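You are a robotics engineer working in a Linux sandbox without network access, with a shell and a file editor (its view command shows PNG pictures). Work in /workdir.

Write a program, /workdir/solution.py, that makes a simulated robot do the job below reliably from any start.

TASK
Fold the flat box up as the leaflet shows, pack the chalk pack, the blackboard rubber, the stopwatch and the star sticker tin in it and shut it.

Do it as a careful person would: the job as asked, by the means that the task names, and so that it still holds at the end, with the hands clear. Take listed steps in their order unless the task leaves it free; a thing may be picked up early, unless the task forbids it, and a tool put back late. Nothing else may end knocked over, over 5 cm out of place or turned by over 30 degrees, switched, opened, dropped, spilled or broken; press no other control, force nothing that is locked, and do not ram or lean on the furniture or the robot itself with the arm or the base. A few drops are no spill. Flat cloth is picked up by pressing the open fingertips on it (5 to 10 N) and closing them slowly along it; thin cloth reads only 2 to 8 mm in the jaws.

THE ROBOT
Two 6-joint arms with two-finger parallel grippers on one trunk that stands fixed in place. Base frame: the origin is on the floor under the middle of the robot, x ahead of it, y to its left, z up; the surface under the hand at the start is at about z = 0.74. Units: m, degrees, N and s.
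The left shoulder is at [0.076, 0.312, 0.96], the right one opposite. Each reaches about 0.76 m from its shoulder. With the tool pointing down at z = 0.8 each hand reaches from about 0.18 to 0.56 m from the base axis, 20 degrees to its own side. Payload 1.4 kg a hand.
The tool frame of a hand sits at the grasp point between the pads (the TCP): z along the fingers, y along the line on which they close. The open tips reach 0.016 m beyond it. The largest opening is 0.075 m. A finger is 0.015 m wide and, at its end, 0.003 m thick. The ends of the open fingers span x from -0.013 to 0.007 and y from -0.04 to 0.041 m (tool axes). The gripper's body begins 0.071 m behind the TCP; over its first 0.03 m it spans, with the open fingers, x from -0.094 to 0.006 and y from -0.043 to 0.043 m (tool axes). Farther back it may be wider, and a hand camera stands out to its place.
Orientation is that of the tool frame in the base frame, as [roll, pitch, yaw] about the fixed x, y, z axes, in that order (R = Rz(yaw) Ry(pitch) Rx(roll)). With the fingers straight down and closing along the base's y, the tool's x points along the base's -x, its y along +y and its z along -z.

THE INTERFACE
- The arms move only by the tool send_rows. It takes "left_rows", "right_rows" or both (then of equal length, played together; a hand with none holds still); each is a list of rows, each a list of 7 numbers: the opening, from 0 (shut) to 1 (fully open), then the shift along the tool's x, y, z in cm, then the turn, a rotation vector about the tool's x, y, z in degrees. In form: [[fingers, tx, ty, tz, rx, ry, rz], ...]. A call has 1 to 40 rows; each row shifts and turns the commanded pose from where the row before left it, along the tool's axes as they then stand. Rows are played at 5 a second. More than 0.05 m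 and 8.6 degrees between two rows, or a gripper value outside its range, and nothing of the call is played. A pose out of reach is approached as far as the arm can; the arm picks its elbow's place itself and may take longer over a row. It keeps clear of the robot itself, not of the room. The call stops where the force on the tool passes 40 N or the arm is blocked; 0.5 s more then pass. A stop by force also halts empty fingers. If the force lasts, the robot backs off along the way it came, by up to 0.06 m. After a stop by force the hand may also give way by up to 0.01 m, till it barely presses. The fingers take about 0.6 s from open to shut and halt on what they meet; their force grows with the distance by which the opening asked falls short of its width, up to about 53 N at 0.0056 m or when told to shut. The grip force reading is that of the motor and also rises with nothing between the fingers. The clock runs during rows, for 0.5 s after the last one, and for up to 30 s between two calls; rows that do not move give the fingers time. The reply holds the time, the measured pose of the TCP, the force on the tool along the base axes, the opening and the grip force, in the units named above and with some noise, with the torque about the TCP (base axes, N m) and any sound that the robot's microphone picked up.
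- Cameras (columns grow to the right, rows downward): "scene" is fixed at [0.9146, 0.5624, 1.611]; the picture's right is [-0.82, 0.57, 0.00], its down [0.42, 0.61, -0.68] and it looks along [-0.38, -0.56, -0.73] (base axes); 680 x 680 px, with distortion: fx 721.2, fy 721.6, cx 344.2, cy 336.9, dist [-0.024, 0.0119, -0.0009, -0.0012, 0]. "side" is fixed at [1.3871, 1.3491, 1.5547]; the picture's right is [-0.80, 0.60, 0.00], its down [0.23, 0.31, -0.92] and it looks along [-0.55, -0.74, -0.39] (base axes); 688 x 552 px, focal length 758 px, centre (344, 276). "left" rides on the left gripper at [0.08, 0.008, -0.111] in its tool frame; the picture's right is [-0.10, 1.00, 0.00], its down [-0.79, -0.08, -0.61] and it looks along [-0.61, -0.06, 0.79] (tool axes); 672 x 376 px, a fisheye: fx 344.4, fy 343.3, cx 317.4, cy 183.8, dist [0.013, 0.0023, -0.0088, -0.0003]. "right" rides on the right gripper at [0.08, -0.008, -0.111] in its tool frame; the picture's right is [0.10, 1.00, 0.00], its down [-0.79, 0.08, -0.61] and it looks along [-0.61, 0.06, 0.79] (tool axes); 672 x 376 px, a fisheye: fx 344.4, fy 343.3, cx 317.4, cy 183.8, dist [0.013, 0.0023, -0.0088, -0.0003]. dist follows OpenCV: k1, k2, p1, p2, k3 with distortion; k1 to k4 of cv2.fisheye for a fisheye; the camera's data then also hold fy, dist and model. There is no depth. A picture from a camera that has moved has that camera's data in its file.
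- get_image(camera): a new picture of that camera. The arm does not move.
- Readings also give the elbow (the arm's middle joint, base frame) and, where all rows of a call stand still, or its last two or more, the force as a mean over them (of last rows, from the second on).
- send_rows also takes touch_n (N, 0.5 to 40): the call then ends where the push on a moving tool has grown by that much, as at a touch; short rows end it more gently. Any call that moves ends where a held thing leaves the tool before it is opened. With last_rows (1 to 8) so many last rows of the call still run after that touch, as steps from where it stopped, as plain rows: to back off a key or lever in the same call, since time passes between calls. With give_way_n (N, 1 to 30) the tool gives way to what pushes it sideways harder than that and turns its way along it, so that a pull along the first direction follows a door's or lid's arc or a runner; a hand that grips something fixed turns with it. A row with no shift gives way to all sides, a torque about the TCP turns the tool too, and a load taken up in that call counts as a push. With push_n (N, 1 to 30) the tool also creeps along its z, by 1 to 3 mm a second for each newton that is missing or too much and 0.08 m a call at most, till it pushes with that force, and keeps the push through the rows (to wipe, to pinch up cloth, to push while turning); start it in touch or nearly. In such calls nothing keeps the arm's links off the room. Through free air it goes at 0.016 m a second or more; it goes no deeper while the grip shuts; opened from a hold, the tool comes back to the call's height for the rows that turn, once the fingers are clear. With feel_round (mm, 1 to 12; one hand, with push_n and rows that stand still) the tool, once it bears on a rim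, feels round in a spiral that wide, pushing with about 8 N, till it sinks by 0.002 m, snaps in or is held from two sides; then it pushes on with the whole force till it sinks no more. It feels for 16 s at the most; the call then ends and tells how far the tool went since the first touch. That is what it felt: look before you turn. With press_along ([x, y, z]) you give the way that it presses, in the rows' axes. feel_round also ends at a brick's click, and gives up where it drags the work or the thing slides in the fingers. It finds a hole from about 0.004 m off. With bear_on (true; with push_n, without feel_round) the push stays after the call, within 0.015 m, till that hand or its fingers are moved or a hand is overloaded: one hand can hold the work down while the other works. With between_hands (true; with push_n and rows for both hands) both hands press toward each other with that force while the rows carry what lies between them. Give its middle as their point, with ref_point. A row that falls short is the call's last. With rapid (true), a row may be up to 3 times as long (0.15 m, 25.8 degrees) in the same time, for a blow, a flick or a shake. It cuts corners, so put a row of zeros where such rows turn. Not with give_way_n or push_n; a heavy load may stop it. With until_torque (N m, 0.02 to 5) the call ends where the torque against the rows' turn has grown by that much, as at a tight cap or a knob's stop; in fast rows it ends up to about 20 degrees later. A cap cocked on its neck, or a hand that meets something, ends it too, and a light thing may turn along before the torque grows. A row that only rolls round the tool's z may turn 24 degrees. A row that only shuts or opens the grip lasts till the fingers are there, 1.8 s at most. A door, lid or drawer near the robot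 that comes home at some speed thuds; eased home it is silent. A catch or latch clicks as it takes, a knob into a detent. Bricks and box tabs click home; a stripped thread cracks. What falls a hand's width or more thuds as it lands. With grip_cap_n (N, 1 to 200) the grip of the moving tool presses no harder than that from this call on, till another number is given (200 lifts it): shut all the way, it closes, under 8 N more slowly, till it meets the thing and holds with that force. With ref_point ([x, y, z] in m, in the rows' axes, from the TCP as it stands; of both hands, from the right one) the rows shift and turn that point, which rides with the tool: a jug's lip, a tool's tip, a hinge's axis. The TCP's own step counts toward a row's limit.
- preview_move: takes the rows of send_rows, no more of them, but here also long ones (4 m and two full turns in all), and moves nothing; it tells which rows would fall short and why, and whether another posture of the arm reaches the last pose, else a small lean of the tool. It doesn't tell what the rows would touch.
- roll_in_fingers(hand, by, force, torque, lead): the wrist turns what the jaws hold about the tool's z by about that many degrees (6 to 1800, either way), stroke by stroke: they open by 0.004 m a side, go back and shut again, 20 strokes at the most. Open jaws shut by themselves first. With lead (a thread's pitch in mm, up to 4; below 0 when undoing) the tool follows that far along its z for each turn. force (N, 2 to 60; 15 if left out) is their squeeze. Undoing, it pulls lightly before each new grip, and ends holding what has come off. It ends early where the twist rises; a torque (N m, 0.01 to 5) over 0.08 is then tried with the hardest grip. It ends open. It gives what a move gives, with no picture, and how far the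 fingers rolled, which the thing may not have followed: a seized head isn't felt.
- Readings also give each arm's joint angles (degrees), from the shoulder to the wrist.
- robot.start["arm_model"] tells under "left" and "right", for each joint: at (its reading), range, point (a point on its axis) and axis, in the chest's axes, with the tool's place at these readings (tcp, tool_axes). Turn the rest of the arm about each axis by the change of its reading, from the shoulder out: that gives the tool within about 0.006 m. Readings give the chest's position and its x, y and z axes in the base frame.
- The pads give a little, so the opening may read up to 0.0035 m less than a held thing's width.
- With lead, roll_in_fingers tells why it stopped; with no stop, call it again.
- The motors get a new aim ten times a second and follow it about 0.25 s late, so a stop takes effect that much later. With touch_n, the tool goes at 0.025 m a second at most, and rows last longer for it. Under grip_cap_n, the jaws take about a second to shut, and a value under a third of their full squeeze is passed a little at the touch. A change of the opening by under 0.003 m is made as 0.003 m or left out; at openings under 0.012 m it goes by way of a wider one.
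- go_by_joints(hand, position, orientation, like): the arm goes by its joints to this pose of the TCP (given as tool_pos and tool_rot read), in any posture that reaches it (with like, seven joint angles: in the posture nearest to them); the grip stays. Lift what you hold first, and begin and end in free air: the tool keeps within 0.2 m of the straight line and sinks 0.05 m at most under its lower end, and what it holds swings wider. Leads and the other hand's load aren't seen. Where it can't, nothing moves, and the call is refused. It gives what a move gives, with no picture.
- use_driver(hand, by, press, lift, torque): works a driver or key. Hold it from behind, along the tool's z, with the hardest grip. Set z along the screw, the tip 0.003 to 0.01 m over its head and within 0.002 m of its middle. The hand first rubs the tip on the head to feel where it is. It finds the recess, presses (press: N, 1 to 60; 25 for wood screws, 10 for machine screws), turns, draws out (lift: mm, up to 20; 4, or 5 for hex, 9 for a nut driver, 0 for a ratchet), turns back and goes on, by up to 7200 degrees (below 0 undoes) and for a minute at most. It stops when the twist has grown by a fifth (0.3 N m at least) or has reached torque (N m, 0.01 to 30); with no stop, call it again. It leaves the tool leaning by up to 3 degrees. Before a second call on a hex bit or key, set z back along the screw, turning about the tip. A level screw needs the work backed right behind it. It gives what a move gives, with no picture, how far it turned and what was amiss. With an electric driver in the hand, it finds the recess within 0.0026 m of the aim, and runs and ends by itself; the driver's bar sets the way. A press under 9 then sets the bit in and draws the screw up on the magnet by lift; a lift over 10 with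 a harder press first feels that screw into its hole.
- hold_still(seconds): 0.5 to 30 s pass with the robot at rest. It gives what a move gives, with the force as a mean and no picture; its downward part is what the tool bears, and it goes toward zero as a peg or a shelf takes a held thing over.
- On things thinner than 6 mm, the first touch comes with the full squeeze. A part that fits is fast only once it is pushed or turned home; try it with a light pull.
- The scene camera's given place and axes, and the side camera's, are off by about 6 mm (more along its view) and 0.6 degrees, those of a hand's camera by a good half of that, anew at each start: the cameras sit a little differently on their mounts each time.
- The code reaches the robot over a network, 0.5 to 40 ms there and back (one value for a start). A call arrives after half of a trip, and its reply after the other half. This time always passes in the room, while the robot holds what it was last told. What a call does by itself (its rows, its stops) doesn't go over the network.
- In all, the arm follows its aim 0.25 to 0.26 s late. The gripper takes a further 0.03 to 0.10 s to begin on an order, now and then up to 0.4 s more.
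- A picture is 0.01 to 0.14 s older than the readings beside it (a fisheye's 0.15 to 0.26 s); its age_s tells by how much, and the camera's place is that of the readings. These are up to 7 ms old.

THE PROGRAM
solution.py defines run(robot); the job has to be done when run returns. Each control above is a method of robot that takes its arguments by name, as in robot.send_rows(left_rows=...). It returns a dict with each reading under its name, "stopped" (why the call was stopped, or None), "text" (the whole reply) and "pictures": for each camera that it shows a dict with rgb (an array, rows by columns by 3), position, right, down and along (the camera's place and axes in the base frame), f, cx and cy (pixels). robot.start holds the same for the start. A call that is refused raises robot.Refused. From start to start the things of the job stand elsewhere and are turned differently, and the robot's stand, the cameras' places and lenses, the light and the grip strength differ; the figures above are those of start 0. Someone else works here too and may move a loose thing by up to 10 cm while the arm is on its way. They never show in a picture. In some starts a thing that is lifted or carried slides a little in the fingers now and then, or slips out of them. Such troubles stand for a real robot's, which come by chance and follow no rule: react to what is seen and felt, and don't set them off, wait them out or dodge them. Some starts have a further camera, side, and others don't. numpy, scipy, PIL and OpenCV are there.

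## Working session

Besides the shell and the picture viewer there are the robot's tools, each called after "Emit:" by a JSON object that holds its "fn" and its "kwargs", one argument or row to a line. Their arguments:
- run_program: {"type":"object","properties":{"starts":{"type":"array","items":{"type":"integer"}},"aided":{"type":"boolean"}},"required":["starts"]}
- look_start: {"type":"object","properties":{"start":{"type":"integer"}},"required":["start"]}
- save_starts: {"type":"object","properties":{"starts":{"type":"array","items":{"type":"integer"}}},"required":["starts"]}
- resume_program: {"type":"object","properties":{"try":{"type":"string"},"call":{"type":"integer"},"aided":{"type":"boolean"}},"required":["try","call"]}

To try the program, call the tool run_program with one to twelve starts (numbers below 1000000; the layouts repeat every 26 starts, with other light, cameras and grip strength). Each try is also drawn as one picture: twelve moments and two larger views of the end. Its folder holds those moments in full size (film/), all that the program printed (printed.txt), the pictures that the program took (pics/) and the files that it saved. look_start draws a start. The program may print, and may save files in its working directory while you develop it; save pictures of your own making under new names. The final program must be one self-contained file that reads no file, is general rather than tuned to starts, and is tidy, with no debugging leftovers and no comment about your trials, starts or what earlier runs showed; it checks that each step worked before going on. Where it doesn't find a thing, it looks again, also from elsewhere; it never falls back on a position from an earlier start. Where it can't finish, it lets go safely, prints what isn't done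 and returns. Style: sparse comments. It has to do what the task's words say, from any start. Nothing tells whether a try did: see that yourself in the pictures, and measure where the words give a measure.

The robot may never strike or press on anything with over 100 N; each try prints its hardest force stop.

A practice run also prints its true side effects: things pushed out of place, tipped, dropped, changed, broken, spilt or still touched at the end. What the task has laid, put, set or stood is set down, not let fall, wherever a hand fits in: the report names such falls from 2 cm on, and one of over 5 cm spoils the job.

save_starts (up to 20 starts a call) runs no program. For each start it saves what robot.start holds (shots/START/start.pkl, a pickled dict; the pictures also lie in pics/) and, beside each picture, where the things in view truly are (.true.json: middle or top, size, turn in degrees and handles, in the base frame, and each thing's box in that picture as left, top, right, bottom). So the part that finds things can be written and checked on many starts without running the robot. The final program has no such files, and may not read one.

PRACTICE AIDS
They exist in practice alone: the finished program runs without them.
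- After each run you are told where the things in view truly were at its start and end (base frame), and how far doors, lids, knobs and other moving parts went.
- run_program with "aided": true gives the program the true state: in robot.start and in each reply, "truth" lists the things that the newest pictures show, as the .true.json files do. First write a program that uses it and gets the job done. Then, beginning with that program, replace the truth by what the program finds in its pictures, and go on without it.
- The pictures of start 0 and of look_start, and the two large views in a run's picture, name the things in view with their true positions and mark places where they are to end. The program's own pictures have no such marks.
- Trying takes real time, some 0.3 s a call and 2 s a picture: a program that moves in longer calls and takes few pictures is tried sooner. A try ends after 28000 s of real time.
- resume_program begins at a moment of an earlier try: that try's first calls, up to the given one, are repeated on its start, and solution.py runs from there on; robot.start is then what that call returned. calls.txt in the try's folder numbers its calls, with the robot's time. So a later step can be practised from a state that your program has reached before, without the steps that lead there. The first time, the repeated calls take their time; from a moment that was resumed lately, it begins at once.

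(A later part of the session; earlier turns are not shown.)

```bash
cd /workdir && cat fold.py
```

```text
# ---------------------------------------------------------------- handling the box

FRONT = ('front', 'top', 'inner', 'left front ear', 'right front ear')
SIDES_PLACE, EARS_PLACE, FRONT_PLACE = (0.39, -0.15, -129), (0.385, -0.12, -151), (0.39, -0.135, -143)
LOCKED = dict.fromkeys(FRONT + ('left side', 'right side'), (90, 0))
SPRUNG = {**LOCKED, 'front': (60, 15), 'inner': (40, 15), 'left front ear': (83, 8), 'right front ear': (83, 8)}
UNLOCKED = {**SPRUNG, 'front': (30, 15), 'inner': (0, 0)}
SET = 0.59  # share of its sharpest fold that a crease keeps after half a minute


def hand_of(name):
    return -1 if 'left' in name else 1


def swing(box):
    return box.angles['back'] + box.angles['lid']


def rising(degrees, out=X):
    """The way along a flap that has risen so far, and the normal of its inner face."""
    c, s = heading(degrees)[:2]
    return out * c + Z * s, Z * c - out * s


def tray_gap(tray, points):
    """How far the points keep from the tray and from what may stand on it."""
    return tray.distance(points).min(-1) - 0.02 * (tray.distance(points * [1, 1, 0] + TABLE * Z).min(-1) == 0)


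def bear(arm, spot):
    """Touch lightly first, so that the force acts from where the fingertip really is."""
    light = slack(spot).but(force=-5 * Z)
    arm.move(slack(spot).but(0.012 * Z), slack(spot), light, step=0.012, persist=1)
    here = arm.tip(spot.at)
    if here[2] > spot.p[2] + 0.02:
        raise Again('the fingertip has met something else')
    arm.move(light.but(p=here), spot.but(p=here))
    arm.busy = True


def lift_off(arm, height=0.07):
    aim, arm.busy = slack(arm.aim), False
    return [aim, aim.but(0.012 * Z), aim.but(height * Z)]


def take(arm, grip, press=0):
    arm.move(grip, step=0.012, grip_cap_n=200)
    arm.settle(0.007)
    arm.move(*widths(grip, *np.linspace(0.7 * grip.width / MM, 0, 4), 0), grip.but(width=0, force=-press * Z))
    arm.busy = True
    if arm.width < 0.0012:
        raise Again('the fingers are empty')


def let_go(arm, width=30, distance=0.055):
    aim, arm.busy = slack(arm.aim), False
    arm.move(aim, *widths(aim, 0.4 * width, 0.8 * width, width, width), backed(aim, distance, width=width * MM), persist=1)


class Handler(Station):
    def whims(self, count):
        """Some noise for a choice, so that a step that has failed is tried in another way."""
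        return self.chance.normal(0, 0.002 * min(self.goes['setback'], 3), count)

    def holder(self, arm, worker, spots, boxes, force):
        """The best way for a shut hand to press one of the spots while the other arm is at work, and its room."""
        leans = [(0, 0), *product((15, 30, 42), range(0, 360, 45))]
        turns = np.array([attitude(camera, *lean) for camera in range(0, 360, 30) for lean in leans])
        aims = [Aim(p, R, 0, -force * Z) for p in self.box.point([(*spot, 3) for spot in spots])
                for R in turns[inverse(arm.side, p - turns @ TIP, turns)[1] > 0] if self.table.support(p) > 0.008]
        if not aims:
            return None, -1
        room = margins(arm, [[aim] for aim in aims], self.around, worker)
        order = np.argsort([0.0003 * lean_of(aim) for aim in aims] - np.minimum(room, 0.025))[:400]
        aims = [aims[i] for i in order]
        room = margins(arm, [[aim, slack(aim).but(HOVER)] for aim in aims], boxes + self.around, worker)
        best = np.argmax(np.minimum(room, 0.025) - [0.0003 * lean_of(aim) for aim in aims])
        return aims[best], room[best]

    def teamwork(self, options, find_holder, most=3):
        """From options (arm, path, cost, details), the one that leaves most room with a holding hand beside it."""
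        room = np.zeros(len(options))
        for arm in self.arms:
            own = [i for i, option in enumerate(options) if option[0] is arm]
            if own:
                room[own] = np.minimum(margins(arm, [options[i][1] for i in own], self.around), 0.02)
        best, costs = (-np.inf, None), [option[2] for option in options] + self.whims(len(options))
        for i in np.argsort(costs - room)[:most]:
            (arm, path, _, details), cost = options[i], costs[i]
            if room[i] - cost > best[0]:
                hold, hold_room = find_holder(self.other(arm), Sweep(arm, path), path[-1].p)
                self.note(arm.name, room[i], hold_room, cost)
                least = min(room[i], hold_room)
                best = max(best, (least - cost, (least, arm, details, hold)), key=lambda b: b[0])
        return best[1]

    def with_spot_held(self, options, spots, boxes, force):
        return self.teamwork(options, lambda arm, worker, _: self.holder(arm, worker, spots, boxes, force))

    def front_grips(self):
        return [self.box.aim((x, -83, 24), attitude(camera, lean, 0), 36)
                for x, camera, lean in product(range(-75, 76, 25), (0, 180), (-45, -35, -20, 0, 20, 35, 45))]

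    def front_holder(self, arm, worker, boxes=()):
        grips = self.front_grips()
        room = margins(arm, [[grip, backed(grip, 0.05)] for grip in grips], self.around, worker)
        sweep = Sweep(arm, grips)
        own = np.min([sweep.gap_from(self.box, PALM)] + [sweep.gap_from(box, skip=FRONT) for box in [self.box, *boxes]], 0)
        room = np.minimum(room, np.where(own < 0.006, own - 0.02, own + 0.01))
        best = np.argmax(np.minimum(room, 0.025) - [1e-4 * lean_of(grip) for grip in grips])
        return grips[best], room[best]

    def clearance(self, box, origins):
        """Room for the box at each origin: off the tray and the leaflet, clear of the robot, and on the table."""
        moves = origins[:, None] - box.origin
        rim = edge_points(box)[::2] + moves
        spots = product((-75, 75), (-55, 55)) if box.angles['inner'] > 80 else product((-90, 110), (-95, 80))
        room = [tray_gap(self.tray, rim) - 0.012, self.table.distance(rim).min(1) - 0.015, rim[..., 0].min(1) - 0.165,
                self.table.support(box.point([(*spot, 0) for spot in spots]) + moves).min(1)]
        if self.kept_free:
            room.append(self.kept_free.distance(edge_points(box, ['base']) + moves).min(1))
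        return np.min(room, 0)

    def drawback(self, box, origins, place):
        """What speaks against the box at each origin, reckoned like a lack of room."""
        lack = np.maximum(0.008 - self.clearance(box, origins), 0)
        astray = np.linalg.norm(origins[:, :2] - place[:2], axis=1)
        return 0.002 * ((astray / 0.03) ** 2 + (wrap(box.yaw - place[2]) / 9) ** 2 + (lack / 0.003) ** 2)

    def room_at(self, box, step):
        here, self.box = self.box, box
        room = next(step())
        self.box = here
        return min(room, 0.01) + 2 * min(room, 0)

    def better_place(self, step, place, snags):
        """Where, near the place that suits the step, the box should go first, if anywhere."""
        origins = table_grid(np.array(place[:2]) - [0.1, 0.16], (21, 27), 0.01).reshape(-1, 3)
        boxes = [self.box.at(origins[0], place[2] + change) for change in range(-30, 31, 3)]
        costs = np.array([self.drawback(box, origins, place) for box in boxes]) + 0.004
        luck = np.argsort(costs.ravel() - 0.005 * self.chance.gumbel(size=costs.size))
        best = self.room_at(self.box, step) - self.drawback(self.box, self.box.origin[None], place)[0] - 0.003 * snags, None
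        for k, i in zip(*np.unravel_index([costs.argmin(), *luck[:30]], costs.shape)):
            box = self.box.at(origins[i], boxes[k].yaw)
            step_size = np.hypot(np.linalg.norm(box.origin - self.box.origin) / 0.014, wrap(box.yaw - self.box.yaw) / 5)
            if 0.01 - costs[k, i] > best[0] + 0.002 and step_size > 1:
                best = max(best, (self.room_at(box, step) - costs[k, i], box), key=lambda b: b[0])
        return best[1]

    def drag(self, goal):
        """Slide the flat blank a stretch toward the goal under both hands' fingertips."""
        box = self.box
        share = min(1, 0.1 / np.linalg.norm(goal.origin - box.origin), 15 / max(abs(wrap(goal.yaw - box.yaw)), 1))
        stages = [between(box, goal, share * t / 0.8) for t in np.linspace(0, 1, 9)]
        options = {arm: [] for arm in self.arms}
        spots = [*product((-70, 0, 70), (-160, -110, -50, 10, 60, 110, 170, 230)), *product((-125, 125), (-110, 0, 110, 230))]
        for arm, spot in product(self.arms, spots):
            points = np.array([stage.point((*spot, 3)) for stage in stages])
            if self.table.support(points).min() > 0.015:
                pull = 3.5 * unit(points[-1] - points[0]) - 10 * Z
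                turns = [natural(arm, points[4], lean, twist) for lean, twist in product((0, 15, 30, 42), (-70, 0, 70))]
                paths = [[Aim(p, R, 0, pull) for p in points] for R in turns]
                room = margins(arm, [path[::4] + [slack(path[0]).but(HOVER)] for path in paths], self.around)
                score = np.minimum(room, 0.02) - [0.0003 * lean_of(path[0]) for path in paths] + self.whims(len(paths))
                options[arm] += [(score[i], paths[i], Sweep(arm, paths[i][::8])) for i in np.argsort(-score)[:2] if room[i] > 0]

        def merit(pair):
            (ours, left, sweep), (theirs, right, other) = pair
            middle = (left[0].p + right[0].p) / 2 - box.point((0, 70, 0))
            spread = min(np.linalg.norm(left[0].p - right[0].p), 0.35) - np.linalg.norm(middle)
            return min(ours, theirs, sweep.gap_to(other).min() - 0.01) + 0.04 * spread

        pair = max(product(*options.values()), key=merit, default=None)
        if not pair:
            raise Again('no room for the arms')
        paths = {arm: path for arm, (_, path, _) in zip(self.arms, pair)}
        self.approach({arm: slack(path[0]).but(HOVER) for arm, path in paths.items()})
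        for arm, path in paths.items():
            bear(arm, path[0].but(force=-10 * Z))
        self.box = between(box, goal, share)
        self.bot.move({arm: [aim.but(arm.aim.p - path[0].p) for aim in path] for arm, path in paths.items()}, step=0.008)
        self.bot.move({arm: lift_off(arm) for arm in self.arms})

    def wall_grips(self):
        if self.box.angles['inner'] > 80:
            return self.front_grips()
        grips = []
        for name in ('left side', 'right side'):
            s = hand_of(name)
            for y, flip, lean in product((-25, 0, 25), (-1, 1), (-30, -15, 0, 15, 30)):
                R = turn(Z, lean) @ np.column_stack([s * flip * Y, -flip * Z, -s * X])
                if self.box.angles[name] > 25:
                    grips.append(self.box.aim((s * 128, y, MID), R, 40, name=name))
        return grips

    def haul(self, arm, goal):
        """Take the box, held by a wall, as far toward the goal as the arm has room."""
        grip = slack(arm.aim)
        stages = [between(self.box, goal, t) for t in np.linspace(0, 1, 9)]
        path = [carried(grip, self.box, stage).but(0.004 * Z) for stage in stages]
        room = margins(arm, [[aim] for aim in path], self.around, Sweep(self.other(arm), [self.other(arm).aim]))
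        end = max(np.cumprod(room > min(room[0], 0.003) - 0.003).sum() - 1, 0)
        self.box = stages[end]
        arm.move(*path[:end + 1], path[end].but(-0.004 * Z), path[end].but(-0.004 * Z, force=-6 * Z))

    def carry(self, goal):
        stages = [between(self.box, goal, t) for t in np.linspace(0, 1, 5)]
        grips, best = self.wall_grips(), (-np.inf, None, None)
        skip = FRONT if self.box.angles['inner'] > 80 else family('left side') + family('right side')
        for arm in self.arms:
            paths = [[backed(grip, 0.05)] + [carried(grip, self.box, stage) for stage in stages] for grip in grips]
            room = margins(arm, [[aim] for path in paths for aim in path], self.around).reshape(len(grips), -1)
            sweep = Sweep(arm, grips)
            gap = np.minimum(sweep.gap_from(self.box, skip=skip), sweep.gap_from(self.box, PALM))
            room[:, 0] = np.minimum(room[:, 0], gap - 0.004)
            score = np.clip(np.minimum.accumulate(room, 1), -0.005, 0.012).sum(1) - [2e-4 * lean_of(grip) for grip in grips]
            best = max(best, (score.max(), arm, grips[score.argmax()]), key=lambda b: b[0])
        _, arm, grip = best
        self.approach({arm: backed(grip, 0.05), self.other(arm): parking(self.other(arm))[0]})
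        side = 'left side' if self.box.local(grip.p)[0] < 0 else 'right side'
        self.expect({} if skip is FRONT else {side: (self.box.angles[side], 25)})
        take(arm, grip)
        self.expect({})
        self.haul(arm, goal)
        let_go(arm)

    def free_hands(self):
        """Let go of whatever the hands hold or press and draw them back, the upper one first."""
        for arm in sorted(self.arms, key=lambda arm: -arm.tip()[2]):
            arm.relax()
            if arm.busy or arm.tip()[2] < 0.89 or self.box.distance(arm.tip()) < 0.04:
                arm.aim = arm.aim.but(p=arm.tip(arm.aim.at), force=np.zeros(3))
                with suppress(Again):
                    let_go(arm, max(arm.width / MM + 12, arm.aim.width / MM), 0.045)
                with suppress(Again):
                    arm.move(Aim(arm.tip() + Z * np.clip(0.86 - arm.tip()[2], 0.02, 0.07), arm.aim.R, SPAN), persist=1)

    def achieve(self, what, step, done, place, tries=6):
        """Repeat a step till the pictures show it done. A step first yields the room that its plan leaves, then acts."""
        moves = snags = self.goes['setback'] = 0
        while not done(self.box.angles):
            if tries == 0:
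                raise GiveUp(what)
            try:
                goal = moves < 7 and swing(self.box) < 120 and self.better_place(step, place, snags)
                if goal:
                    moves, snags = moves + 1, 0
                    (self.carry if self.wall_grips() else self.drag)(goal)
                else:
                    tries -= 1
                    for room in step():
                        if room < -0.008:
                            raise Again('no room for the arms')
                    self.goes['setback'] += 1
            except Again as reason:
                self.note(reason)
                self.goes['setback'] += 1
                snags += 1
                self.free_hands()
            self.look()


# ---------------------------------------------------------------- sides, ears and front wall


class Folder(Handler):
    def lift_blank(self):
        """Pin the left side, get the blank up by its right edge, and so start both side creases."""
        box, push = self.box, 11 + 2 * (self.goes['lift'] % 3)

        def plan(camera, y):
            def outer(p, lean, force=(0, 0, 0), width=75):
                R = turn(Y, lean) @ attitude(camera)
                return box.aim(p, R, width, force, at=TIP + np.sign(R[0, 1]) * Y * width / 2 * MM)

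            def rim(angle, radius=252.3, over=0):
                return np.array([-101.5, y, MID]) + np.array([radius, over]) @ rising(angle)

            def hooked(angle, width=75):
< truncated 89 characters >8], [24, 32])
                return outer(rim(angle, over=-1.5) - depth * rising(90 - lean)[0], lean, width=width)

            butt = [outer((159, y, z), 3.5) for z in (60, 12, 4, 0)]
            butt += [outer((x, y, 0), 3.5, (-push * share, 0, -4))
                     for x, share in ((158, 0), (156, 0.2), (154, 0.4), (152, 0.7), (151, 1))]
            flick = [outer(rim(a, over=-1.5), 3.5 - min(0.7 * a, 23), np.array([-push, 1.5]) @ rising(a))
                     for a in (2, 6, 12, 19, 26, 33, 38)]
            flick += [outer(rim(38, 268), -17), outer(rim(27, 274), 0)]
            hook = [outer(p, 25) for p in ((175, y, 50), (170, y, 7), (140, y, 5))] + [hooked(a) for a in range(6, 59, 4)]
            hook += [hooked(58, width) for width in (65, 52, 39, 26, 13, 0, 0)]
            lower = []
            for tilt in np.linspace(58, 0, 13):
                flap = 58 + (58 - tilt) * 0.45
                p = rim(tilt, 203) + 17 * rising(flap)[0]
                lower.append(box.aim(p, turn(Y, 90 - flap) @ attitude(camera)))
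            return butt, flick, hook, lower

        options = []
        for camera, y in product((90, -90), (-25, 0, 25, 50)):
            parts = plan(camera, y)
            path = [parts[0][0], parts[0][-1], parts[1][3], parts[1][6], *parts[2][1:16:4], parts[3][0], parts[3][-1]]
            options.append((self.right, path, 5e-5 * abs(y - 25), parts))
        tilted = [box.folded({'left side': a}).resting_on('left side') for a in (30, 60)]

        def in_line(arm, worker, push):
            return self.holder(arm, worker, [(-124, box.local(push)[1] + y) for y in (-10, 5)], tilted, 22)

        room, _, parts, pin = self.teamwork(options, in_line)
        yield room
        butt, flick, hook, lower = parts
        started = box.angles['left side'] > 9
        self.approach({self.left: slack(pin).but(HOVER), self.right: hook[0] if started else butt[0]})
        bear(self.left, pin)
        self.expect({'left side': (27, 16), 'right side': (42, 22)})
        self.goes['lift'] += 1
        if not started:
            self.right.move(*butt, step=0.012)
            self.right.move(*flick, step=0.045, degrees=8)
        self.right.move(*hook)
        self.right.busy = True
        off = lift_off(self.left)
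        self.left.move(*off[:2], off[1].but(box.R @ [-0.025, -0.04, 0.07]))
        self.right.move(*lower, lower[-1].but(force=-8 * Z))
        self.bot.wait(3)
        let_go(self.right, 36)

    def fold_side(self, name):
        """Push a side over almost flat and hold it there, so that it springs back to upright."""
        box, s, start = self.box, hand_of(name), self.box.angles[name]
        low, press = max(start - 22, 15), 19 + 2 * self.goes[name]

        def plan(camera, y, tilt):
            def at(angle, force=0):
                lean = np.interp(angle, [30, 75, 110], [35, 10, 0])
                along, inward = rising(angle, s * X)
                finger = rising(max(angle, 90 - lean), s * X)
                depth, off = np.interp(angle, [90, 130], [13, 9]), np.interp(angle, [90, 120, 150], [5, 3.5, 2.5])
                p = np.array([s * 101.5, y, MID]) + 49.3 * along - np.array([depth, off]) @ finger
                return box.aim(p, turn(Y, s * lean) @ attitude(camera, tilt, -90), 0, force * inward)
            return at

        options = []
        for arm, camera, y, tilt in product(self.arms, (90, -90), (-45, 0, 45), (0, 12, 24)):
            at = plan(camera, y, tilt)
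            path = [at(low).but(box.R @ X * s * 0.015 + 0.05 * Z), at(low), at(75, 3), at(110, 6), at(150, press)]
            options.append((arm, path, 1e-4 * abs(y) + 4e-4 * tilt, at))
        boxes = [box.folded({name: a}) for a in (start, 80, 120, 150)]

        def in_line(arm, worker, push):
            spots = [(-s * x, box.local(push)[1] + y) for x, y in product((25, 50, 75), (-25, 0, 25))]
            return self.holder(arm, worker, spots, boxes, 22)

        room, arm, at, hold = self.teamwork(options, in_line, 5)
        yield room
        beside = at(low).but(box.R @ X * s * 0.015)
        self.approach({arm: beside.but(0.06 * Z), self.other(arm): slack(hold).but(HOVER)})
        bear(self.other(arm), hold)
        self.expect({name: (start, 35)})
        arm.move(beside)
        arm.settle()
        arm.move(*[at(a, np.interp(a, [start, 135], [0, 7])) for a in np.linspace(low, 135, 14)])
        self.goes[name] += 1
        ears = family(name)[1:]
        self.expect({name: (90, 20), **dict.fromkeys(ears, (-30, 20))}, {name: (35, 15), **dict.fromkeys(ears, (0, 0))})
        for force in np.linspace(10, press, 4):
            arm.move(at(150, force))
            self.bot.wait(1)
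        self.bot.wait(30)
        beside = at(90).but(box.R @ X * s * 0.012)
        arm.move(*[at(a) for a in np.linspace(150, 90, 7)], beside, beside.but(0.05 * Z))
        self.other(arm).move(*lift_off(self.other(arm)))

    def fold_ear(self, name, top):
        """Take an ear by its faces from above and roll the wrist."""
        s, way, now = hand_of(name), 1 if 'back' in name else -1, self.box.angles[name]
        box = self.box.folded({PANELS[name][0]: 92})

        def plan(flip, slant):
            R = turn(Z, s * way * slant) @ np.column_stack([flip * way * Y, np.cross(-s * X, flip * way * Y), -s * X])
            p = (s * 133, way * (126 if flip > 0 else 113 - 0.4 * min(slant, 0)), MID)
            return lambda angle, width=0: box.folded({name: angle}).aim(p, R, width, name=name)

        options = []
        grips = [(1, 0), (1, 14), (1, 24), (-1, 0), (-1, 14), (-1, -14)]
        for arm, (flip, slant), ahead, end in product(self.arms, grips, (0, 15, 30), (top, 110)):
            at, start = plan(flip, slant), now + ahead
            if start < end - 30 and (end == top or now < 45):
                path = [at(start, 68).but(0.04 * Z), at(start, 68)] + [at(a) for a in np.linspace(start, end, 5)]
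                options.append((arm, path, 2e-4 * (ahead + abs(slant)) + 4e-4 * (top - end), (at, start, end)))
        spots = list(product((-65, 0, 65), (-165, -115, -45, 45, 112, 170, 240)))
        boxes = [box.folded({name: a}) for a in (0, 45, 90, 135)]
        room, arm, (at, start, end), hold = self.with_spot_held(options, spots, boxes, 11)
        yield room
        self.approach({arm: at(start, 68).but(0.04 * Z), self.other(arm): slack(hold).but(HOVER)})
        bear(self.other(arm), hold)
        self.expect({name: (now, 30)})
        take(arm, at(start, 68))
        self.expect({name: (SET * end, 60)})
        arm.move(*[at(a) for a in np.linspace(start, end, 15)])
        self.bot.wait(25 * (end == top))
        arm.move(*[at(a) for a in np.linspace(end, SET * end, 9)])
        let_go(arm)
        self.other(arm).move(*lift_off(self.other(arm)))

    def start_front(self, tilt=52):
        """Pin the front wall and tip the box toward it by its right side, so that a finger gets under the wall later."""
        box, options = self.box, []
        for camera, lean, y in product((-90, 90), (0, 15, 25), (0, 20)):
            grip = box.aim((101.5, y, 26), attitude(camera, lean, 90), 40)
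            path = [about(grip.but(width=0), box.point((0, -86.5, MID)), box.R @ X, a) for a in np.linspace(0, tilt, 11)]
            options.append((self.right, [grip.but(HOVER)] + path[::2], 2e-4 * (25 - lean), (grip, path)))
        spots = [(x, -116) for x in (-50, -20, 10)]
        boxes = [box.folded({'front': a}).resting_on('front') for a in (0, tilt)]
        room, _, (grip, path), pin = self.with_spot_held(options, spots, boxes, 20)
        yield room
        self.approach({self.right: grip.but(HOVER), self.left: slack(pin).but(HOVER)})
        bear(self.left, pin)
        take(self.right, grip)
        self.expect({'front': (22, 12)})
        self.right.move(*path)
        self.bot.wait(3)
        self.right.move(*path[:3:-1])
        off = lift_off(self.left, 0.02)
        self.left.move(*off, off[-1].but(box.R @ [0, -0.04, 0.05]))
        self.right.move(*path[3::-1])
        let_go(self.right)

    def fold_front(self):
        """Raise the front wall, roll it over the ears between the open fingers, and pinch its tabs into their slots."""
        box, start = self.box, self.box.angles['front']

        def plan(camera, first_x, first_tilt):
            def finger(which, y, z, lean, width, force=(0, 0), x=-40, tilt=0):
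                R = turn(X, lean) @ attitude(camera, tilt, 180)
                return box.aim((x, y, z), R, width, (0, *force), at=TIP + which * np.sign(R[1, 1]) * Y * width / 2 * MM)

            def raising(angle):
                lean = np.interp(angle, [50, 90], [28, 20])
                along, inward = rising(angle, -Y)
                p = [0, -86.5, MID] + 104 * along - np.array([16, 4]) @ rising(max(angle, 90 - lean), -Y)
                x, tilt = np.interp(angle, [45, 90], [first_x, -40]), np.interp(angle, [45, 90], [first_tilt, 0])
                return finger(1, *p[1:], lean, np.interp(angle, [30, 70], [0, 62]), 3 * inward[1:], x, tilt)

            def rolling(angle):
                (c, s), (half_c, half_s) = heading(angle)[:2], heading(angle / 2)[:2]
                y, z = -86.5 + 6.8 * half_s + 36 * s - 4 * c, 50.6 + 6.8 * half_c + 36 * c + 2 * s
                lean, force = np.interp(angle, [90, 140, 180], [20, 6, 0]), np.interp(angle, [0, 30, 100, 180], [4, 7, 7, 0])
                width = (y + 89) / heading(lean)[0] + np.interp(angle, [60, 100], [25, 0]) if angle > 60 else 62
                return finger(1, y, z, lean, min(width, 62), (force * max(c, 0), -force * s))

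            def pinch(width, push=3):
                return finger(-1, max(-88.5, -83.5 - width / 2), 6, 0, width, (0, -push))

            up = [raising(a) for a in range(15, 91, 5) if a > start - 25]
            down = [slack(up[0]).but(box.R @ [0, -0.025, z]) for z in (0.05, 0)]
            low = [finger(1, -62, 20, 0, 30)] + [finger(1, -60, z, 0, 32) for z in (12, 6)]
            return down, up, [rolling(a) for a in range(10, 151, 10)], low, pinch

        options = []
        for camera in (0, 180):
            top_room = self.wall_top(plan(camera, 0, 0)[-1](0))[1]
            for x, tilt in product((-40, -60), (0, 15)):
                down, up, over, low, pinch = parts = plan(camera, x, tilt)
                path = down + [up[0], up[len(up) // 2], up[-1]] + over[::4] + low[-1:]
                options.append((self.left, path, 3e-4 * tilt - 2 * min(top_room, 0.01), (parts, top_room)))
        spots = list(product((-30, 0, 30, 65), (0, 25, 50)))
        room, arm, (parts, top_room), hold = self.with_spot_held(options, spots, [box], 20)
        yield min(room, top_room)
        down, up, over, low, pinch = parts
        self.approach({arm: down[0], self.right: slack(hold).but(HOVER)})
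        bear(self.right, hold)
        arm.move(*down)
        self.goes['front'] += 1
        clicks = self.bot.clicks
        self.expect(SPRUNG, UNLOCKED)
        arm.follow(*up, stride=3, degrees=8, persist=2)
        arm.follow(*over, degrees=8, persist=2)
        arm.relax()
        arm.move(*low, step=0.005, persist=2)
        for width in (21, 18, 18, 18):
            if box.local(arm.tip())[2] > 9:
                arm.move(*[pinch(width)] * 3, *[pinch(width + 11, 7)] * 4, persist=3)
        arm.move(*[pinch(width) for width in (21, 21, 16, 16, 12, 12)], persist=3)
        self.seat_tabs(pinch, lambda: self.bot.clicks >= clicks + 2)
        arm.aim = Aim(arm.tip(), arm.aim.R)
        let_go(arm, 66, 0.08)
        self.right.move(*lift_off(self.right, 0.04 if self.right.aim.p[2] > TABLE + 0.03 else 0.08))

    def seat_tabs(self, pinch, clicked):
        """Pinch the double wall flat; if its tabs don't click in, press on its top and loosen the pinch."""
        left, right = self.arms
        left.busy = True
        self.expect(LOCKED, SPRUNG, UNLOCKED)
        for force in (0, 18, 24, 29, 33):
            for _ in range(4):
                left.move(*[pinch(0)] * 5, persist=3)
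                if left.width < 0.0105:
                    break
                left.move(*[pinch(left.width / MM + 5, 6)] * 3, persist=3)
            if left.width < 0.005:
                raise Again('the front wall is not between the fingers')
            if force == 18:
                right.move(*lift_off(right, 0.085))
                self.box = self.box.at(self.box.point((0, self.box.local(left.tip())[1] + 84.5, 0)), self.box.yaw)
                (beside, above, top), _ = self.wall_top(left.aim)
                self.go({right: beside})
                right.move(above)
                right.settle()
                bear(right, top.but(force=-8 * Z))
            if force:
                if self.box.local(right.tip())[2] < 35:
                    raise Again('the fingertip has slid off the front wall')
                with suppress(Short):
                    right.move(right.aim.but(force=-force * Z), persist=2)
            if not clicked():
                left.move(*[pinch(12.5)] * 5, persist=3)
            if clicked():
                break

    def wall_top(self, pinch):
        """The right hand's best way to the top of the front wall that the left hand pinches, and its room."""
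        choices = list(product((90, 270), range(-45, 46, 15), (6, 12, 18, 24), (0, -25, 25)))
        tops = [self.box.aim((82, -83, 53), attitude(camera + skew, *lean), 0, -28 * Z) for camera, skew, *lean in choices]
        ways = [[slack(top).but(self.box.R @ [0.025, 0, 0.04]), slack(top).but(0.02 * Z), top] for top in tops]
        gap = Sweep(self.right, sum(ways, [])).gap_to(Sweep(self.left, [pinch])).reshape(len(ways), -1).min(1)
        room = np.minimum(margins(self.right, ways) + 0.006, gap)
        costs = [1e-4 * (abs(skew) + abs(toward) + 2 * lean) for _, skew, lean, toward in choices]
        best = np.argmax(np.minimum(room, 0.016) - costs)
        return ways[best], room[best]

    def is_locked(self, now):
        return now['inner'] > 62 and self.bot.clicks > 1 or now['inner'] > 86 and self.goes['front'] > 2

    def walls(self):
        self.achieve('lifting the blank', self.lift_blank, lambda now: now['left side'] > 18 and now['right side'] > 25,
                     SIDES_PLACE)
        for name in ('right side', 'left side'):
            self.achieve(f'folding up the {name}', lambda: self.fold_side(name), lambda now: now[name] > 86.5, SIDES_PLACE)
        for end, top, enough in (('front', 140, 74), ('back', 153, 85)):
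            for name in (f'right {end} ear', f'left {end} ear'):
                self.achieve(f'folding in the {name}', lambda: self.fold_ear(name, top),
                             lambda now: now[name] > enough, EARS_PLACE)
        self.achieve('starting the front wall', self.start_front, lambda now: now['front'] > 15, FRONT_PLACE)
        self.achieve('locking the front wall', self.fold_front, self.is_locked, FRONT_PLACE)
        self.box = self.box.folded(dict.fromkeys(LOCKED, 90))
```

```bash
cd /workdir && cat lid.py
```

```text
# ---------------------------------------------------------------- back wall and lid

BACK_PLACE = (0.388, -0.12, -124)
FLAP_PLACES = {'right wing': (0.37, -0.115, -128), 'tuck': (0.365, -0.09, -160), 'left wing': (0.362, -0.088, -82)}
LAST_PLACE = (0.355, -0.095, -113)
POISED, BENT, NEARLY_SHUT, ON_WALL = 116, 130, 157, 166  # angles of the lid from the table
PINCH_TIME = 1  # leaves the tuck just far enough over square to pass the front wall
WINGS_IN = {'back': (91, 0), 'left wing': (88, 0), 'right wing': (88, 0)}
SHUT = {**WINGS_IN, 'lid': (91, 0), 'tuck': (100, 0)}
AJAR = {**WINGS_IN, 'lid': (72, 8), 'tuck': (100, 0)}
OPEN = {'back': (52, 15), 'lid': (32, 15), 'tuck': (100, 10), 'left wing': (72, 8), 'right wing': (72, 8)}


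def swung(box, angle, share=0.77):
    """The box with its lid at this angle from the table; the back wall takes a share of the change till it is upright."""
    back = min(90, box.angles['back'] + (angle - swing(box)) * share)
    return box.folded({'back': back, 'lid': angle - back})


def clear(arm, paths, stages, skip=()):
    """How far each path keeps the hand, its pads apart, from the box as it stands at each of its aims."""
    balls = Sweep(arm, [aim for path in paths for aim in path]).balls[:, ABOVE_PADS].reshape(len(paths), len(stages), -1, 3)
    return np.min([(stage.distance(balls[:, i], skip) - RADII[ABOVE_PADS]).min(1) for i, stage in enumerate(stages)], 0)


def astride(box, first_lean, last_lean):
    """The right hand astride the lid's edge: one fingertip behind the lid, the other so far out and ahead of it."""
    def at(angle, out=52, ahead=30, force=(0, 0, 0)):
        lean, width = np.interp(angle, [60, 115], [first_lean, last_lean]), np.hypot(out, ahead) * MM
        R = box.R @ turn(Y, 12) @ turn(X, lean) @ attitude(180 + np.degrees(np.arctan2(out, ahead)))
        down = -box.R @ rising(max(angle, 90 + lean), Y)[0] * 0.056
        return Aim(swung(box, angle).point((68, 298.5, 0), 'lid') + down, R, width, box.R @ force, TIP + (0.007, width / 2, 0))
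    return at


def on_left_wing(box, flip, out, lean):
    """The left hand's shut fingertips on the outer face of the left wing."""
    def at(angle, wing, force=0):
        z = box.R @ unit(np.r_[np.tan(np.radians([out, lean])), -1])
        x = unit(np.cross(box.R @ X, z)) * flip
        tip = swung(box, angle).folded({'left wing': wing}).point((-117, 250, -2.5), 'left wing')
        return Aim(tip, np.column_stack([x, np.cross(z, x), z]), 0, box.R @ X * force)
    return at


class Lidder(Folder):
    seated = False  # the fingertip has felt the lid go all the way down

    def with_front_held(self, options, stages):
        return self.teamwork(options, lambda arm, worker, _: self.front_holder(arm, worker, stages))

    def raise_back(self):
        """Lift the box by its front to get a finger under a wing, and fold up the back wall with the lid."""
        box = self.box
        ups = [box.folded({'back': min(a, 90), 'lid': max(a - 90, 0)}) for a in np.linspace(min(swing(box) + 23, 50), 115, 9)]
        downs = [box.folded({'back': back, 'lid': 13}) for back in (90, 70, 50, 37)]

        def plan(y, lean, trail):
            def at(stage, force=0):
                z = box.R @ attitude(0, lean, np.interp(swing(stage), [65, 115], [0, trail]))[:, 2]
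                _, along, inward = stage.frame('lid')[0].T
                across = unit(np.cross(along, z))
                tip = stage.point((138, y, 0), 'lid') + 0.04 * (z - max(z @ inward, 0) * inward)
                return Aim(tip, np.column_stack([np.cross(across, z), across, z]), SPAN, force * across, TIP - Y * SPAN / 2)

            up = [at(ups[0])] + [at(stage, 3) for stage in ups]
            down = [at(stage, force) for stage, force in zip(downs, (1.5, 1, 0, 0))]
            return up[0].but(box.R @ X * 0.042), up, down + [backed(down[-1], 0.07)]

        options = []
        for y, lean, trail in product((210, 240), (48, 42), (0, 15, 30)):
            beside, up, down = parts = plan(y, lean, trail)
            gap = clear(self.right, [up[1:]], ups, ['right wing'])[0]
            options.append((self.right, [beside, *up[1::2], down[-1]], max(-gap, 0) + 4e-4 * (48 - lean) + 1e-4 * trail, parts))
        room, arm, (beside, up, down), grip = self.with_front_held(options, [ups[-2]])
        yield room
        self.approach({self.left: backed(grip, 0.05), arm: beside.but(0.05 * Z)})
        take(self.left, grip)
        arm.move(beside)
        held = slack(self.left.aim)
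        self.left.move(about(held, box.point((0, -86.5, 0)), box.R @ X, 8).but(0.03 * Z))
        arm.move(up[0])
        self.expect({'back': (40, 25), 'lid': (12, 10)})
        self.left.move(held, held.but(force=-12 * Z))
        arm.move(*up)
        self.bot.wait(8)
        arm.move(*down)
        let_go(self.left)

    def fold_flap(self, name):
        """Take a wing or the tuck flap by its faces and bend it well over, swinging the lid where that makes room."""
        box, now, out = self.box, self.box.angles[name], PANELS[name][1]
        arm = self.left if 'left' in name else self.right
        if name == 'tuck':
            spots, along, slants, swings = [(-20, 318), (20, 318)], X, range(30, 106, 15), (-20, 0, 20)
        else:
            spots, along, slants, swings = [(117 * out[0], y) for y in (225, 250)], Y, (40, 55, 70, 90), (0, 20, 40)
        grips = []
        for spot, slant, flip in product(spots, slants, (1, -1)):
            z = -heading(slant)[:2] @ [along, out]
            grips.append(((*spot, MID), np.column_stack([np.cross(flip * Z, z), flip * Z, z])))
        options = []
        for top, change in product((136, 128, 119), swings):
            stages = [swung(box, swing(box) + change * t, 0.7).folded({name: now + (top - now) * t})
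                      for t in np.linspace(0, 1, 6)]
            stages.append(box.folded({name: SET * top}))
            paths = [[stage.aim(*grip, name=name) for stage in stages] for grip in grips]
            for grip, path, gap in zip(grips, paths, clear(arm, paths, stages, [name])):
                cost = 5e-5 * abs(change) + 4e-4 * (136 - top) + 2 * max(-0.001 - gap, 0)
                ends = [backed(path[i], 0.035, width=0.05) for i in (0, -1)]
                options.append((arm, path[::2] + path[5:6] + ends, cost, (grip, top, change)))
        room, _, (grip, top, change), hold = self.with_front_held(options, [swung(box, swing(box) + max(swings))])
        yield room

        def at(angle, share):
            return swung(box, swing(box) + change * share, 0.7).folded({name: angle}).aim(*grip, name=name)

        first = at(now, 0).but(width=0.05)
        self.approach({arm: backed(first, 0.035), self.other(arm): backed(hold, 0.05)})
        take(self.other(arm), hold, 6)
        self.expect({name: (now, 20), 'back': (box.angles['back'], 8), 'lid': (box.angles['lid'], 6)})
        take(arm, first)
        self.expect({name: (SET * top, 45), 'back': (box.angles['back'], 8), 'lid': (box.angles['lid'], 6)})
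        arm.move(*[at(now + (top - now) * t, t) for t in np.linspace(0, 1, 16)])
        self.bot.wait(20)
        arm.move(*[at(top * (SET + (1 - SET) * t), t) for t in np.linspace(1, 0, 7)])
        let_go(arm, 40, 0.035)
        let_go(self.other(arm))

    def crease_tuck(self):
        """Get astride the flap's crease and pinch the flap flat on the lid, so that it will pass the front wall."""
        box, start = self.box, swing(self.box)

        def plan(camera, x, top, slant):
            R = box.R @ turn(X, top - 90) @ attitude(camera, slant, 180)
            behind = -np.sign(box.R @ rising(top, Y)[1] @ R[:, 1]) * Y

            def at(angle, depth, width=75):
                tip = swung(box, angle).point((x, 300, -1), 'lid') - box.R @ rising(max(angle, top), Y)[0] * depth * MM
                return Aim(tip, R, width * MM, at=TIP + behind * width * MM / 2)

            up = [backed(at(start - 4, 22), 0.06)] + [at(angle, 16) for angle in np.linspace(start - 4, top + 40, 7)]
            down = [at(top + more, depth, width) for more, depth, width in
                    ((40, 15, 62), (40, 15, 50), (40, 15, 38), (30, 18, 34), (18, 24, 30), (8, 31, 25), (0, 42, 21), (0, 48, 21))]
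            away = [at(top, 46, 30), at(top, 44, 50), at(top - 4, 36), at(start, 20), at(start - 3, -20)]
            return up, down, away

        options = []
        for camera, x, top, slant in product((0, 180), (-40, 0, 40), (54, 61), (-15, 0, 15, 30)):
            up, down, away = parts = plan(camera, x, top, slant)
            options.append((self.right, up[:2] + up[3::2] + down[2::5] + away[-1:], 5e-4 * (top - 54) + 1e-4 * abs(slant), parts))
        room, arm, (up, down, away), hold = self.with_front_held(options, [swung(box, 99)])
        yield room
        self.approach({arm: up[0], self.left: backed(hold, 0.05)})
        take(self.left, hold, 6)
        self.expect({'tuck': (100, 30), 'back': (41, 12), 'lid': (12, 12)})
        arm.move(*up, step=0.015, persist=1)
        arm.move(*down, step=0.006, persist=1)
        arm.move(*widths(down[-1].but(p=down[-1].tcp, at=(0, 0, 0)), 0, 0, 0, 0), grip_cap_n=200, persist=2)
        self.bot.wait(PINCH_TIME)
        arm.move(*away, persist=2)
        let_go(self.left)

    def shut_lid(self):
        """Push the lid over with a fingertip while two others keep its wings in, and press it home."""
        box, left, right, start = self.box, self.left, self.right, swing(self.box)
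        options = []
        for first_lean, last_lean in product((0, 12, 24), (0, 10)):
            push = astride(box, first_lean, last_lean)
            late = [push(POISED, 29, 34), push(NEARLY_SHUT, 29, 40), push(182, 52, 0, -20 * Z)]
            early = [push(start - 6).but(HOVER), push(start - 6), push(90), push(BENT)]
            room = min(margins(right, [late], self.around)[0], 0.02)
            options.append((right, early, 1e-4 * (first_lean + 2 * last_lean) - room, (push, late, room)))
        if start > BENT:
            push = min(options, key=lambda option: option[2])[3][0]
            yield from self.ease_in(push)
            return self.press_home(push)
        held_room, _, (push, late, room), stop = self.teamwork(options, lambda arm, worker, _: self.backstop(arm, worker))
        wings = [on_left_wing(box, *choice) for choice in product((1, -1), (15, 25), (0, 15, 30))]
        paths = [[wing(POISED, 74).but(-0.035 * box.R @ X), wing(POISED, 92, 4), wing(NEARLY_SHUT, 92, 4)] for wing in wings]
        rooms = np.minimum(margins(left, paths, self.around, Sweep(right, late[:2])), 0.02)
        best = np.argmax(rooms - [1.5e-4 * lean_of(path[0]) for path in paths] + self.whims(len(paths)))
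        yield min(held_room, room, rooms[best])
        self.approach({right: push(start - 6).but(HOVER), left: backed(stop, 0.04)})
        self.bot.move({left: [stop], right: [push(start - 6)]})
        self.expect(OPEN)
        try:
            self.bend_lid(push, start)
            self.go({left: paths[best][0]})
            self.swing_over(push, wings[best])
        except Again:
            self.draw_back(push)
            raise
        self.press_home(push)

    def from_front(self, y, z):
        return [self.box.aim((x, y, z), attitude(camera, lean, toward))
                for x, camera, lean, toward in product((0, 30), range(0, 360, 30), (25, 35, 45), (-100, -125, -150))]

    def backstop(self, arm, worker):
        """Where shut fingertips before the front wall keep the box from sliding while the lid comes over, and their room."""
        stops = self.from_front(-95, 22)
        room = margins(arm, [[stop, backed(stop, 0.04)] for stop in stops], self.around, worker)
        sweep = Sweep(arm, stops)
        room = np.min([room, sweep.gap_from(self.box, ABOVE_PADS) + 0.012]
                      + [sweep.gap_from(swung(self.box, a), skip=FRONT) - 0.004 for a in (110, 120, BENT)], 0)
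        best = np.argmax(np.minimum(room, 0.02) - [1e-4 * lean_of(stop) for stop in stops])
        return stops[best], room[best]

    def ease_in(self, push):
        """Push the tuck off the top of the front wall while a fingertip bears on the lid."""
        left, right, back = self.left, self.right, -0.04 * self.box.R @ Y
        bear, pokes = push(ON_WALL, 52, 0, -3 * Z), self.from_front(-62, 62)
        rooms = margins(left, [[poke.but(back), poke] for poke in pokes], self.around, Sweep(right, [bear]))
        best = np.argmax(np.minimum(rooms, 0.02) + [3e-4 * lean_of(poke) for poke in pokes] + self.whims(len(pokes)))
        yield rooms[best]
        poke = pokes[best]
        self.approach({right: push(swing(self.box) - 10, 52, 0).but(0.03 * Z), left: poke.but(back)})
        self.expect(AJAR, SHUT, OPEN)
        left.settle(0.003)
        right.move(bear, step=0.008)
        left.move(poke.but(force=2 * self.box.R @ Y), step=0.004)
        right.move(push(ON_WALL + 4, 52, 0, -4 * Z), step=0.004)
        left.move(poke.but(back), poke.but(1.5 * back + 0.04 * Z))

    def lid_angle(self):
        """The lid's angle from the table, by the fingertip behind it."""
        _, y, z = self.box.local(self.right.tip(self.right.aim.at))
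        return np.degrees(np.arctan2(z - 50, y - 88)) % 360

    def bend_lid(self, push, start):
        """Crease the lid while the box can't slide, so that it takes little force from then on."""
        self.right.busy = True
        self.right.move(*[push(a, force=a / 45 * rising(a, Y)[1]) for a in np.linspace(start, BENT, 8)], step=0.015)
        self.bot.wait(8)
        self.right.move(push(POISED))
        self.box = swung(self.box, POISED)
        self.left.move(backed(self.left.aim, 0.04))

    def swing_over(self, push, wing):
        left, right, outward = self.left, self.right, -self.box.R @ X
        self.bot.move({right: [push(POISED, 40, 32)], left: [wing(POISED, 74)]})
        for a in range(POISED, 183, 7):
            ahead, force = np.interp(a, [POISED, NEARLY_SHUT], [32, 40]), 2 * rising(a, Y)[1] * (a > POISED) - 3.5 * X - Z
            level = min(a, self.lid_angle() + 7, NEARLY_SHUT)
            self.bot.move({right: [push(a, 29, ahead, force)], left: [wing(level, 95, 4.5)]}, persist=2)
            if self.lid_angle() > NEARLY_SHUT - 5:
                away = [slack(left.aim).but(by) for by in (0.03 * outward, 0.06 * outward + 0.02 * Z)]
                onto = [push(NEARLY_SHUT + 3, 40, 36, -3 * Z), push(NEARLY_SHUT + 5, 52, 0, -4 * Z)]
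                self.bot.move({right: onto, left: away}, persist=2)
                return
        raise Again('the lid jams')

    def draw_back(self, push):
        """Let the lid swing open against the fingertip."""
        self.left.move(slack(self.left.aim).but(self.box.R @ [-0.025, -0.01, 0.01]), persist=1)
        angles = np.linspace(min(self.lid_angle(), NEARLY_SHUT), 45, 8)
        self.right.move(*[push(a) for a in angles], push(45).but(HOVER), persist=1)
        self.right.busy = False
        self.expect(OPEN)

    def press_home(self, push):
        self.expect(SHUT, AJAR, OPEN)
        for a, weight in ((ON_WALL, 5), (171, 8), (176, 12)):
            self.right.move(push(a, 52, 0, -weight * Z), step=0.004, persist=1)
        if self.lid_angle() > 172:
            self.right.move(push(182, 52, 0, -20 * Z), step=0.004, persist=1)
            self.bot.wait(15)
        self.seated = 0.03 < self.right.tip(self.right.aim.at)[2] - TABLE < 0.05
        self.right.move(*lift_off(self.right))

    def lid_flaps(self):
        self.achieve('folding up the back wall', self.raise_back, lambda now: now['back'] + now['lid'] > 42, BACK_PLACE)
        for name, place in FLAP_PLACES.items():
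            self.achieve(f'folding in the {name}', lambda: self.fold_flap(name), lambda now: now[name] > 63, place)
            if name == 'tuck':
                self.achieve('creasing the tuck', self.crease_tuck, lambda now: now['tuck'] > 94, place)

    def close(self):
        self.achieve('shutting the lid', self.shut_lid, lambda now: self.seated and now['back'] + now['lid'] > 176.5, LAST_PLACE)
```

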